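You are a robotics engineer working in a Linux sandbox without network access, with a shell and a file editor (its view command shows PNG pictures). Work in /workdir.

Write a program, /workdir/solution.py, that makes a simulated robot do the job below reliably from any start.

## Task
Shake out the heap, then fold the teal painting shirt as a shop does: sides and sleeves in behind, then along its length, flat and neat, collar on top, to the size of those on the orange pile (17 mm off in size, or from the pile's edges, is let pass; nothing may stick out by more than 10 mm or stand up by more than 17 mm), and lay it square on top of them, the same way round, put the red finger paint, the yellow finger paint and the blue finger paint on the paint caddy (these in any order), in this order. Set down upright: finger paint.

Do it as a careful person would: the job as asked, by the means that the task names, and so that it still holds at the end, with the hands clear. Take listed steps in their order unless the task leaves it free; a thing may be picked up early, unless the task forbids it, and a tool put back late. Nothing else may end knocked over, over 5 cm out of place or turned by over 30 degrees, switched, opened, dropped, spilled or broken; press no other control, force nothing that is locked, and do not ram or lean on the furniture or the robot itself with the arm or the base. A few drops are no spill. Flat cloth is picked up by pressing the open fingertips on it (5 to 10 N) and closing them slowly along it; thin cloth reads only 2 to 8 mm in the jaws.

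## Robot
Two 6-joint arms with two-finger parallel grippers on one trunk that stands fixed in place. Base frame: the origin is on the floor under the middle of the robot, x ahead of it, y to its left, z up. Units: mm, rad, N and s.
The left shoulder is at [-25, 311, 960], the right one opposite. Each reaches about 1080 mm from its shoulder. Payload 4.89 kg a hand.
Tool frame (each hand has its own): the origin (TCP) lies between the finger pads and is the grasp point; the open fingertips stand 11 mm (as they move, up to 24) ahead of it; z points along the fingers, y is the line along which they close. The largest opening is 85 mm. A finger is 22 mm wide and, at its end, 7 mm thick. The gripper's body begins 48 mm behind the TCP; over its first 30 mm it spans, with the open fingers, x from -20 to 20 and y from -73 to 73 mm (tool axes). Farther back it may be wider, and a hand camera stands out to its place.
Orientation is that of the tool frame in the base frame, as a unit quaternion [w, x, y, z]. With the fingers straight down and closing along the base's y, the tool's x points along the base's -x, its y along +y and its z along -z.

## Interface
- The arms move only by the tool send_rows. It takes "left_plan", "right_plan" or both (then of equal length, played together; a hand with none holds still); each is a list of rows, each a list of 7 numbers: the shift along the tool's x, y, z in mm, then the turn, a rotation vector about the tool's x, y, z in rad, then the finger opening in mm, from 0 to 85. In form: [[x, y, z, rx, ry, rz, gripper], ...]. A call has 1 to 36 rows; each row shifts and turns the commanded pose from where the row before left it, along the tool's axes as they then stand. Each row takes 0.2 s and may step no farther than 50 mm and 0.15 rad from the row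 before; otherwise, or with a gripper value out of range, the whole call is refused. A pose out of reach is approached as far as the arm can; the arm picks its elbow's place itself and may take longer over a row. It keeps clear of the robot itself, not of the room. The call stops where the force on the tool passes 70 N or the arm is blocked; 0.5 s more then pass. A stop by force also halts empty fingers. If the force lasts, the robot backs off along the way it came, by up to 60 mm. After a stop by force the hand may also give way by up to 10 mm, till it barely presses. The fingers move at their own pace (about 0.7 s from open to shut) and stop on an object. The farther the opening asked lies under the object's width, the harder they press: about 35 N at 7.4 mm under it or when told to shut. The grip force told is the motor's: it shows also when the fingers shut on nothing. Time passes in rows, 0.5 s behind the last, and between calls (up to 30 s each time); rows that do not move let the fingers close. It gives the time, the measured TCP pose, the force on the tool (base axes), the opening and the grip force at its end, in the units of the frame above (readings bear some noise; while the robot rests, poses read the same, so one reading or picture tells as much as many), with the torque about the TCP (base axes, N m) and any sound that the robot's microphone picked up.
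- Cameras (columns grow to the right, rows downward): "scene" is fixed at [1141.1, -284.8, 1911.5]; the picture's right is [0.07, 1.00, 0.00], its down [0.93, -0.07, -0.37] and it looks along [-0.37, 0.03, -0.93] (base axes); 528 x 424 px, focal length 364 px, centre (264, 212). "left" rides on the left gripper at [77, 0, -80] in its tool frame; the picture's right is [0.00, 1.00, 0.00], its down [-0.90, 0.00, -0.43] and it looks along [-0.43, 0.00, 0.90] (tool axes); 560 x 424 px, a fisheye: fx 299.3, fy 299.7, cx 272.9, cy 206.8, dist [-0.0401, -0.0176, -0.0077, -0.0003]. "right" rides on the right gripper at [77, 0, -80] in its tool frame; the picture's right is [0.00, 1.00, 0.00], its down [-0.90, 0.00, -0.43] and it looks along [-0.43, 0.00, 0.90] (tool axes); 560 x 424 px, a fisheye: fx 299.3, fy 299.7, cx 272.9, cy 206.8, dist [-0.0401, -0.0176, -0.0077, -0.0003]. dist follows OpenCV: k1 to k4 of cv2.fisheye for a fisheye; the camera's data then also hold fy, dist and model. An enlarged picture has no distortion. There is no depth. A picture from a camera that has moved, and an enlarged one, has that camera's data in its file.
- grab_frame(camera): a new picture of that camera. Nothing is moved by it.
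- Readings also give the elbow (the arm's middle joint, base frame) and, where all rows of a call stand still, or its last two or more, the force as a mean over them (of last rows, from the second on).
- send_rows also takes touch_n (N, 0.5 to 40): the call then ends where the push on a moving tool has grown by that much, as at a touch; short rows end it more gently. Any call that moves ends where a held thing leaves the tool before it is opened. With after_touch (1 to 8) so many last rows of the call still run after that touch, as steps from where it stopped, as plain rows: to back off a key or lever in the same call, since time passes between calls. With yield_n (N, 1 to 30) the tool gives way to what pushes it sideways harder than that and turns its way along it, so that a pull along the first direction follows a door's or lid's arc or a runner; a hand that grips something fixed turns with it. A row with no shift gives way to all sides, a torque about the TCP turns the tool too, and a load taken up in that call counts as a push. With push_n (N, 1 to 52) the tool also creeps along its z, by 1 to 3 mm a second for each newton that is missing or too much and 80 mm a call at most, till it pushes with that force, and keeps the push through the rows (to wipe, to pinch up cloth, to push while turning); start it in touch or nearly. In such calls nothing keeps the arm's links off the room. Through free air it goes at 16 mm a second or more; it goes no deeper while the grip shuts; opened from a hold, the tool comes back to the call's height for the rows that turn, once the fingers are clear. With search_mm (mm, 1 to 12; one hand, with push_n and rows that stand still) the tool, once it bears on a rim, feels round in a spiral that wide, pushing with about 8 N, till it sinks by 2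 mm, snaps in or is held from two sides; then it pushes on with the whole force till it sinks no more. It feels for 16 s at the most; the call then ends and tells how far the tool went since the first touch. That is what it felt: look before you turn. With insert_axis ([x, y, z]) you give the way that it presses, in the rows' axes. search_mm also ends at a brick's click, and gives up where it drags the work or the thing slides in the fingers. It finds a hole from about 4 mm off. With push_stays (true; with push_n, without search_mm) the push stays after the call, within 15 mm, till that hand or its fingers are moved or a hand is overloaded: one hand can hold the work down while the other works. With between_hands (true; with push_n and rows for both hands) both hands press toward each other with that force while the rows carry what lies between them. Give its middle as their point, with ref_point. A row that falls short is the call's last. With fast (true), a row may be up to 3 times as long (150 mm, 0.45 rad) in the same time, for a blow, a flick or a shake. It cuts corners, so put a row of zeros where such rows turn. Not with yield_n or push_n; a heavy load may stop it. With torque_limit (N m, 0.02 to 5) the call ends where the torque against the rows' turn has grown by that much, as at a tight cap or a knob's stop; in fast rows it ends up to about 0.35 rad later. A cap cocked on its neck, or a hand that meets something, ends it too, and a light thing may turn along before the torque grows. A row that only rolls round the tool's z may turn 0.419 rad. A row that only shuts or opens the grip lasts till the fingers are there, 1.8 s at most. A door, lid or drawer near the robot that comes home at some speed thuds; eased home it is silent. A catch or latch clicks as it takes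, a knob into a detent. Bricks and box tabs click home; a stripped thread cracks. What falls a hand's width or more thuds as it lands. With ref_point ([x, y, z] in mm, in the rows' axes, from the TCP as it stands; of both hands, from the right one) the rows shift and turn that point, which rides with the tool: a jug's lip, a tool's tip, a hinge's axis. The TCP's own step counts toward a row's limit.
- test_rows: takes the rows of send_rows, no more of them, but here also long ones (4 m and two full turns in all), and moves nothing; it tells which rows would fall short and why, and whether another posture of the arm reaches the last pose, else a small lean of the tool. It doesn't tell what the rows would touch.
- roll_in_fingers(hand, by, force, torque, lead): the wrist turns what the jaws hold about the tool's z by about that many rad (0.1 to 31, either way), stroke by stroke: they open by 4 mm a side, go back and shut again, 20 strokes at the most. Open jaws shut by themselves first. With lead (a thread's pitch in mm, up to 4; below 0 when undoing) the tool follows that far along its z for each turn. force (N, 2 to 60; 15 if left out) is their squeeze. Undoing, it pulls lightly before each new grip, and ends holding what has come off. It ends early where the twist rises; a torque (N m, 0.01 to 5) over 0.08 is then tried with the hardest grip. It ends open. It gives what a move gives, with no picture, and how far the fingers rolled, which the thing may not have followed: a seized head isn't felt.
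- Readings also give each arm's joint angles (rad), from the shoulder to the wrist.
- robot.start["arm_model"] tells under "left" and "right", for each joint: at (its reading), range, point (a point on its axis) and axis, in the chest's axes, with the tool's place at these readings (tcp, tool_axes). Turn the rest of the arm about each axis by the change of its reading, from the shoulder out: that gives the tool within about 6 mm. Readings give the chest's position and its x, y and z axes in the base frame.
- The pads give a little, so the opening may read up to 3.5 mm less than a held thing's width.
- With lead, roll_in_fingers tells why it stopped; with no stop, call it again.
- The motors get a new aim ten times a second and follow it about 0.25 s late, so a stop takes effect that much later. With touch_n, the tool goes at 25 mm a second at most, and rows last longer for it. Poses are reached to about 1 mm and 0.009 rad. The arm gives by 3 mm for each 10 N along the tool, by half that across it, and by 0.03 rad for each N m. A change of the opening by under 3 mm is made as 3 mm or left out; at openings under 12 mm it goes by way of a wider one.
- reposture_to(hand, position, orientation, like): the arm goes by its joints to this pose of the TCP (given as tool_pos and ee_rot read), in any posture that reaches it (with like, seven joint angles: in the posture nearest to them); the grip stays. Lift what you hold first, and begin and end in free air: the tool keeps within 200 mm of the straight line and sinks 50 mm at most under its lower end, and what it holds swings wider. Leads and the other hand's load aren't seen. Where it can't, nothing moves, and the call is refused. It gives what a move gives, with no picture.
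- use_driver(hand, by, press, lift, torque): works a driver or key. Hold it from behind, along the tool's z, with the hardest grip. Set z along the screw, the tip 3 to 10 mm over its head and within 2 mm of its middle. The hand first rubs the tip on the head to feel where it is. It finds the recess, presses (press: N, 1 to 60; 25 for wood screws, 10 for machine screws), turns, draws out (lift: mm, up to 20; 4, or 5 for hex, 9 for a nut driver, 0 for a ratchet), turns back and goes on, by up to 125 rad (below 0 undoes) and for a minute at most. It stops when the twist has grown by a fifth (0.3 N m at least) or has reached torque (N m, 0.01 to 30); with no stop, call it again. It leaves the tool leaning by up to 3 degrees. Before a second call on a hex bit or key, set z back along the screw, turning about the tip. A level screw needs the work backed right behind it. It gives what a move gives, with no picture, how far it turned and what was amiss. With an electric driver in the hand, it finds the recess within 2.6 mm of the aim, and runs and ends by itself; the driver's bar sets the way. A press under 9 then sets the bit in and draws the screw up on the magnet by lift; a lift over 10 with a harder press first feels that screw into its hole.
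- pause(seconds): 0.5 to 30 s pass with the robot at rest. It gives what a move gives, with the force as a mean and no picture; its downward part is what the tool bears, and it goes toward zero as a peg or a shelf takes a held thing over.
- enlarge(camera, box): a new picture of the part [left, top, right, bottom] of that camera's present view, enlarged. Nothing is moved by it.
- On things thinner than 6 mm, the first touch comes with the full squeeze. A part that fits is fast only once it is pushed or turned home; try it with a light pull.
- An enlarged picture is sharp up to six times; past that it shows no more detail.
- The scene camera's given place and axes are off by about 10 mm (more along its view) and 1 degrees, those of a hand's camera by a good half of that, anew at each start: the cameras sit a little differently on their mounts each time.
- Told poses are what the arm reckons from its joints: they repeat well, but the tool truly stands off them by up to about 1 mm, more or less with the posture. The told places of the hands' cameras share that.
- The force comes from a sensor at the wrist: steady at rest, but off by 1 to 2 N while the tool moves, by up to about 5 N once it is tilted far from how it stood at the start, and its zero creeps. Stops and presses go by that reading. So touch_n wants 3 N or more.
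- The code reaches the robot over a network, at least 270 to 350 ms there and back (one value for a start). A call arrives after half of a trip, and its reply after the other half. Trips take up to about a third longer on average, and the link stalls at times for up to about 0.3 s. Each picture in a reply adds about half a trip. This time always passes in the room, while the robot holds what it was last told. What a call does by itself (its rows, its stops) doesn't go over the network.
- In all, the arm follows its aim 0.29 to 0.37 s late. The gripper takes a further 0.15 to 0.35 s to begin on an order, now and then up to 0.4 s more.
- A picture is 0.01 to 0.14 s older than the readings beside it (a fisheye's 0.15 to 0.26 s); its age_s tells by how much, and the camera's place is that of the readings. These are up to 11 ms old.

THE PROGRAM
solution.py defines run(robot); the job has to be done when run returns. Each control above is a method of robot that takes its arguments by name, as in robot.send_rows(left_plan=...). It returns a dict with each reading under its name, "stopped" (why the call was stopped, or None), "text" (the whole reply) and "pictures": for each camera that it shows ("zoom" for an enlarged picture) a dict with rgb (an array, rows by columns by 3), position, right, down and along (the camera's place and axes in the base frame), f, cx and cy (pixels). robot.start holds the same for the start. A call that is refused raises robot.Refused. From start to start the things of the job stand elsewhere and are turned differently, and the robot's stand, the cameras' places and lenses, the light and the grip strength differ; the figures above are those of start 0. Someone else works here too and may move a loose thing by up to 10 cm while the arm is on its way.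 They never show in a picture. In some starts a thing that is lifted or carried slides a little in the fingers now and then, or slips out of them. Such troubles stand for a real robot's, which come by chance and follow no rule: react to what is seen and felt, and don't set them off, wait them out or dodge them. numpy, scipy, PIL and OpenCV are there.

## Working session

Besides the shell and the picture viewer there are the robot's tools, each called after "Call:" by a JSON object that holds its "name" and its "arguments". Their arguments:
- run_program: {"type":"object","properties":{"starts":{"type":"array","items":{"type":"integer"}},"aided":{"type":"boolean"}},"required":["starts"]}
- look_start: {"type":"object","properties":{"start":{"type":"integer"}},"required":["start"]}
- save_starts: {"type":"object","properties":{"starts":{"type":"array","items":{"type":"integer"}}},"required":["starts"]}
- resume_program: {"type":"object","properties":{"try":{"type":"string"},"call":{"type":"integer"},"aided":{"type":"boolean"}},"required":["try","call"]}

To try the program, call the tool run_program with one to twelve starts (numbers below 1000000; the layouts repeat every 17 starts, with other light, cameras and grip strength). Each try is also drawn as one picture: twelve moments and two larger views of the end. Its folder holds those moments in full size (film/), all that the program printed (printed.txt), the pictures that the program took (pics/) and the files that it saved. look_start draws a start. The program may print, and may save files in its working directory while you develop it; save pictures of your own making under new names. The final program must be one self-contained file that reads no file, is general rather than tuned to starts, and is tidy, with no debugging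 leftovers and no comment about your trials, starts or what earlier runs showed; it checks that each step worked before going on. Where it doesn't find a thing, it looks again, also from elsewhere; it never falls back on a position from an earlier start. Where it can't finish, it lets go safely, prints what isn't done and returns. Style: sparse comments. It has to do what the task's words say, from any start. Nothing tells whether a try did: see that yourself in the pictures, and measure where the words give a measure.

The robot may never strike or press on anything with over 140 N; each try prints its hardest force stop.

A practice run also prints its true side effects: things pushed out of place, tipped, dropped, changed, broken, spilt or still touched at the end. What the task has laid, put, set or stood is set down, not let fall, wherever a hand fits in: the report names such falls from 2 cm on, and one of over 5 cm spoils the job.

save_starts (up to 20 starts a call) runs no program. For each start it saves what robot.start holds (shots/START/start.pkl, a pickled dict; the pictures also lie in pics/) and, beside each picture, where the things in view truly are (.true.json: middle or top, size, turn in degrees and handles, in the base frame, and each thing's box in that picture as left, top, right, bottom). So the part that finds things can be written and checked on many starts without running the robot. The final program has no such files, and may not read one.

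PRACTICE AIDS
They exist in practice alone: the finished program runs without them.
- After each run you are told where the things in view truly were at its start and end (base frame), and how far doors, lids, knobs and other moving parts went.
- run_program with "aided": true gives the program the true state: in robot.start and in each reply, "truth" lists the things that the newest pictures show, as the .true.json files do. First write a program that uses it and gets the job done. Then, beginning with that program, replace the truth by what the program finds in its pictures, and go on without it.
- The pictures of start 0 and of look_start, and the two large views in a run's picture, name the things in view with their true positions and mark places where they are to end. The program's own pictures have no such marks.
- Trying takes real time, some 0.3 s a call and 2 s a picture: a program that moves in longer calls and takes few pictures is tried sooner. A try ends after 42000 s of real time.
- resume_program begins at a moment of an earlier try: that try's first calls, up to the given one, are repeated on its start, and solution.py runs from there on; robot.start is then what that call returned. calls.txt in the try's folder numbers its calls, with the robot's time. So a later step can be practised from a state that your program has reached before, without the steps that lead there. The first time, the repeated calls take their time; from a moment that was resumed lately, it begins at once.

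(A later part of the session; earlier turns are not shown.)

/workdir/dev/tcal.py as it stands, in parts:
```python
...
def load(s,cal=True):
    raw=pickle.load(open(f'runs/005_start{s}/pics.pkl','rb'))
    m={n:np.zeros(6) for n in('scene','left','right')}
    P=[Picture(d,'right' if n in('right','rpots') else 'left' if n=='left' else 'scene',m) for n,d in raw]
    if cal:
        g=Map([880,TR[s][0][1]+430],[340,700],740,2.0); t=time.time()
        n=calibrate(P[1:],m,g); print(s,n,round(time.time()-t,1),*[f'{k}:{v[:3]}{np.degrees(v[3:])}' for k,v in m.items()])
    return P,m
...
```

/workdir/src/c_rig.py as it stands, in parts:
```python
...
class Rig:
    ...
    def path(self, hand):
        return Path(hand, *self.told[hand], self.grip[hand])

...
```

View /workdir/pics/fin.png

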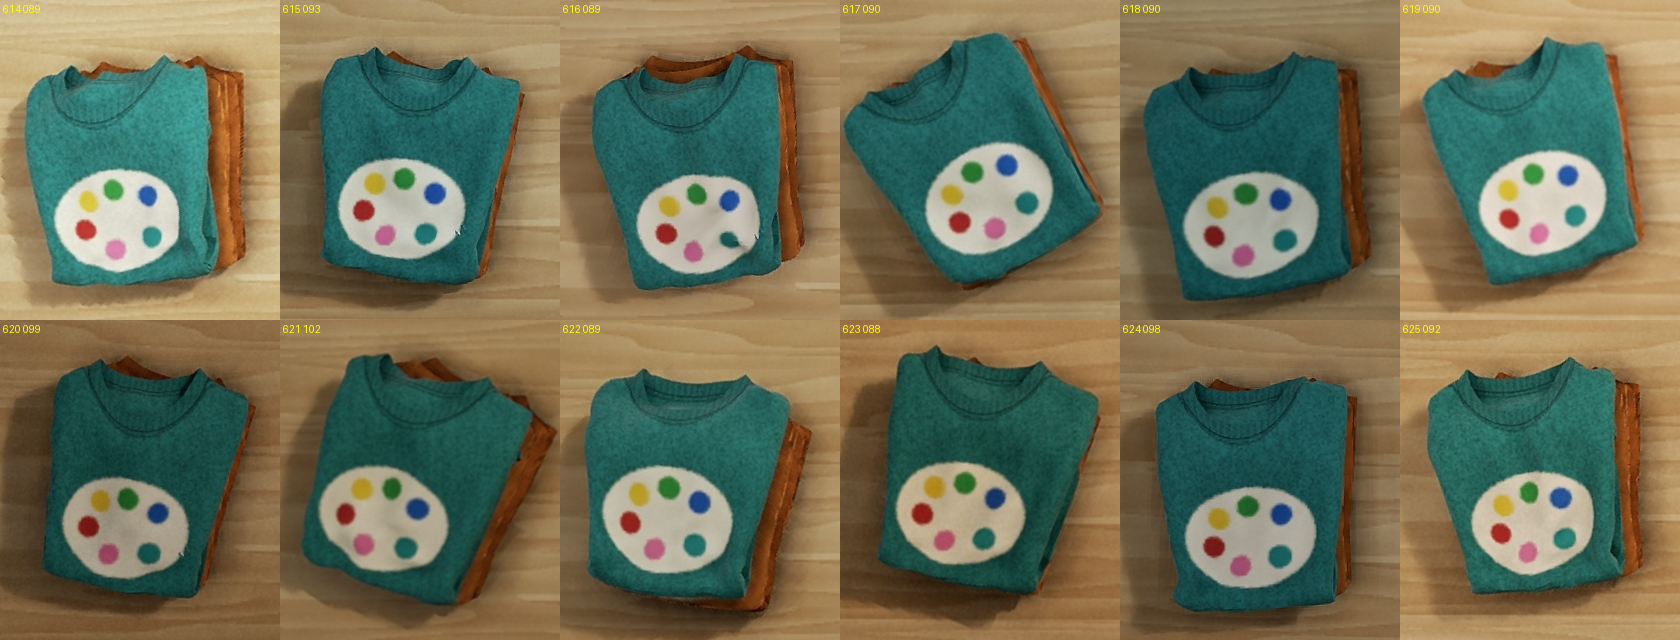

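View /workdir/pics/caddies068.png

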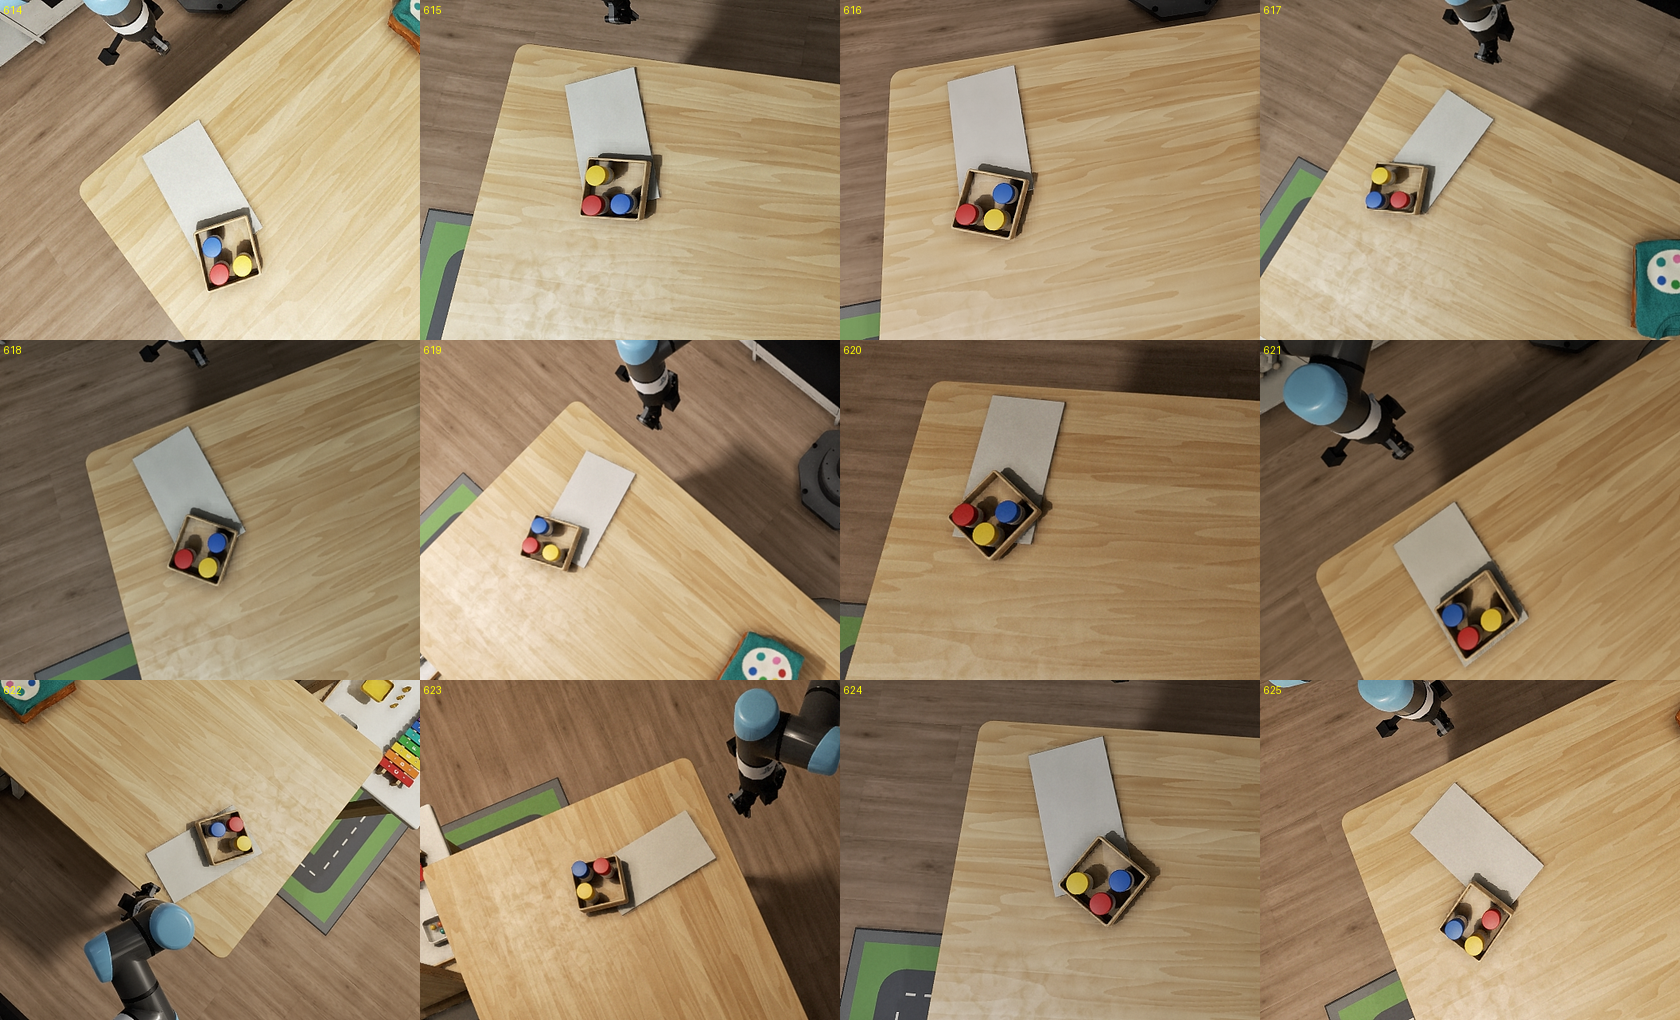

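```bash
cd /workdir && sed -n 90,118p runs/068_start624/calls.txt | tr '\n' ';'; echo; sed -n 70,82p runs/068_start625/calls.txt | tr '\n' ';'; echo; python3 - <<'P'
import glob, os
from PIL import Image, ImageDraw
def names(s): return sorted(glob.glob(f'runs/068_start{s}/pics/*.png'))
a, b = names(624), names(625)
print([os.path.basename(n) for n in a[-15:]]); print([os.path.basename(n) for n in b[-15:]])
pick = a[-11:-5] + b[-15:-12]
out = Image.new('RGB', (3 * 500, 3 * 390))
for k, f in enumerate(pick):
    im = Image.open(f).convert('RGB').resize((500, 390), Image.LANCZOS)
    ImageDraw.Draw(im).text((4, 4), f[14:17] + ' ' + os.path.basename(f), fill='yellow')
    out.paste(im, (k % 3 * 500, k // 3 * 390))
out.save('pics/picks068.png')
P
```

```text
90 238.0 s send_rows;91 238.3 s enlarge;92 244.6 s send_rows;93 244.9 s grab_frame;94 247.9 s send_rows;95 250.7 s send_rows;96 253.0 s send_rows;97 254.6 s send_rows;98 257.1 s send_rows;99 257.4 s grab_frame;100 257.8 s enlarge;101 261.0 s send_rows;102 262.5 s send_rows;103 265.5 s send_rows;104 265.8 s enlarge;105 272.2 s send_rows;106 272.5 s grab_frame;107 275.3 s send_rows;108 278.1 s send_rows;109 280.5 s send_rows;110 281.9 s send_rows;111 283.2 s send_rows;112 286.3 s send_rows;113 288.0 s send_rows;114 290.0 s send_rows;115 293.0 s send_rows;116 293.3 s enlarge;117 299.1 s send_rows;118 299.4 s grab_frame;
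70 202.6 s enlarge;71 209.9 s send_rows;72 210.4 s grab_frame;73 213.6 s send_rows;74 216.5 s send_rows;75 218.2 s send_rows;76 219.9 s send_rows;77 221.9 s send_rows;78 225.3 s send_rows;79 225.8 s enlarge;80 232.3 s send_rows;81 232.8 s grab_frame;82 236.1 s send_rows;
['100_zoom.png', '103_right.png', '110_right.png', '111_zoom.png', '118_zoom.png', '121_right.png', '127_right.png', '128_zoom.png', '133_zoom.png', '136_right.png', '147_zoom.png', '149_right.png', '156_right.png', '157_zoom.png', '164_zoom.png']
['095_zoom.png', '097_right.png', '106_zoom.png', '108_right.png', '115_right.png', '116_zoom.png', '123_zoom.png', '126_right.png', '132_right.png', '133_zoom.png', '140_zoom.png', '143_right.png', '149_right.png', '150_zoom.png', '157_zoom.png']
```

View /workdir/pics/picks068.png

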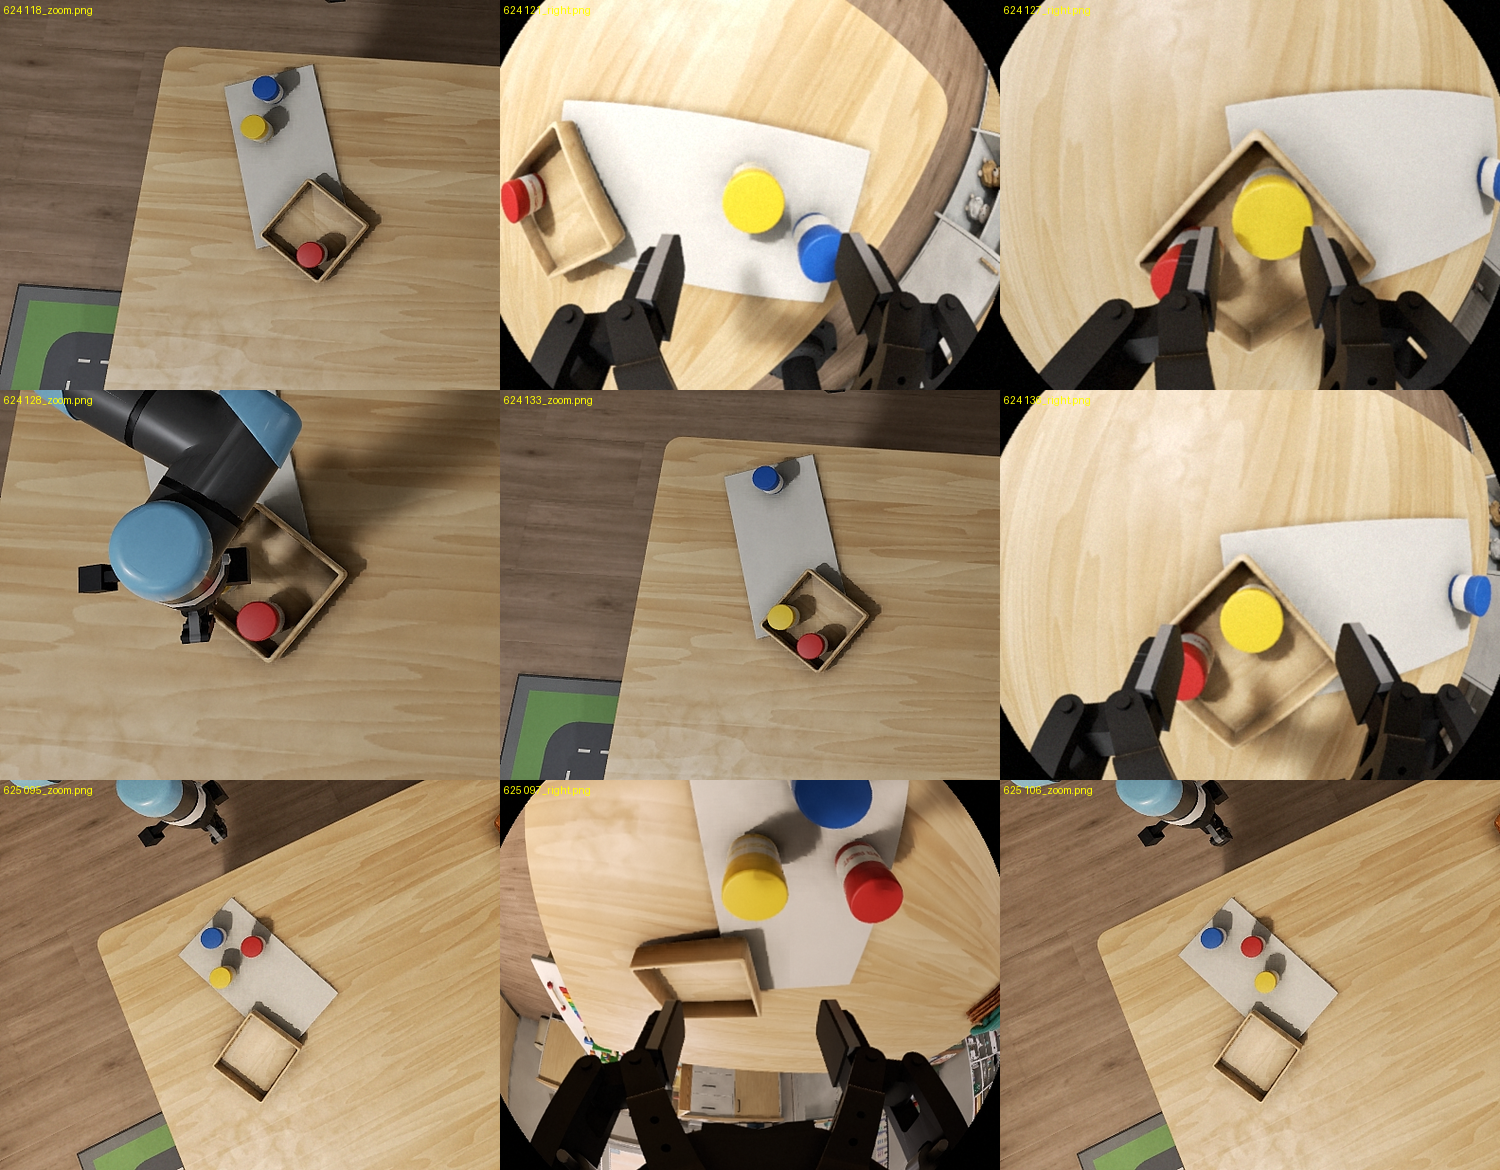

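```bash
cd /workdir && python3 - <<'P'
import json, numpy as np
for n in ('121_right', '127_right', '136_right'):
    d = json.load(open(f'runs/068_start624/pics/{n}.json'))
    C = np.column_stack([d['right'], d['down'], d['along']])
    M = np.column_stack([[0, 1, 0], [-0.903, 0, -0.43], [-0.43, 0, 0.903]])
    R = C @ M.T
    p = np.array(d['position']) - R @ [77, 0, -80]
    tilt = np.arccos(np.clip(-R[2, 2], -1, 1))
    print(n, 'tcp', p.round(1), 'tilt', np.degrees(tilt).round(1), 'pot middle if held', (p[2] - (1 + 22 * np.cos(tilt) + 11 * np.sin(tilt))).round(1))
P
md5sum solution.py
```

```text
121_right tcp [ 740.8 -773.   884. ] tilt 9.9 pot middle if held 859.5
127_right tcp [ 914.5 -696.7  847.7] tilt 9.9 pot middle if held 823.2
136_right tcp [ 906.7 -704.5  883.9] tilt 19.9 pot middle if held 858.5
5bd8ed535d5d49850dc4b583ab273546  solution.py
```

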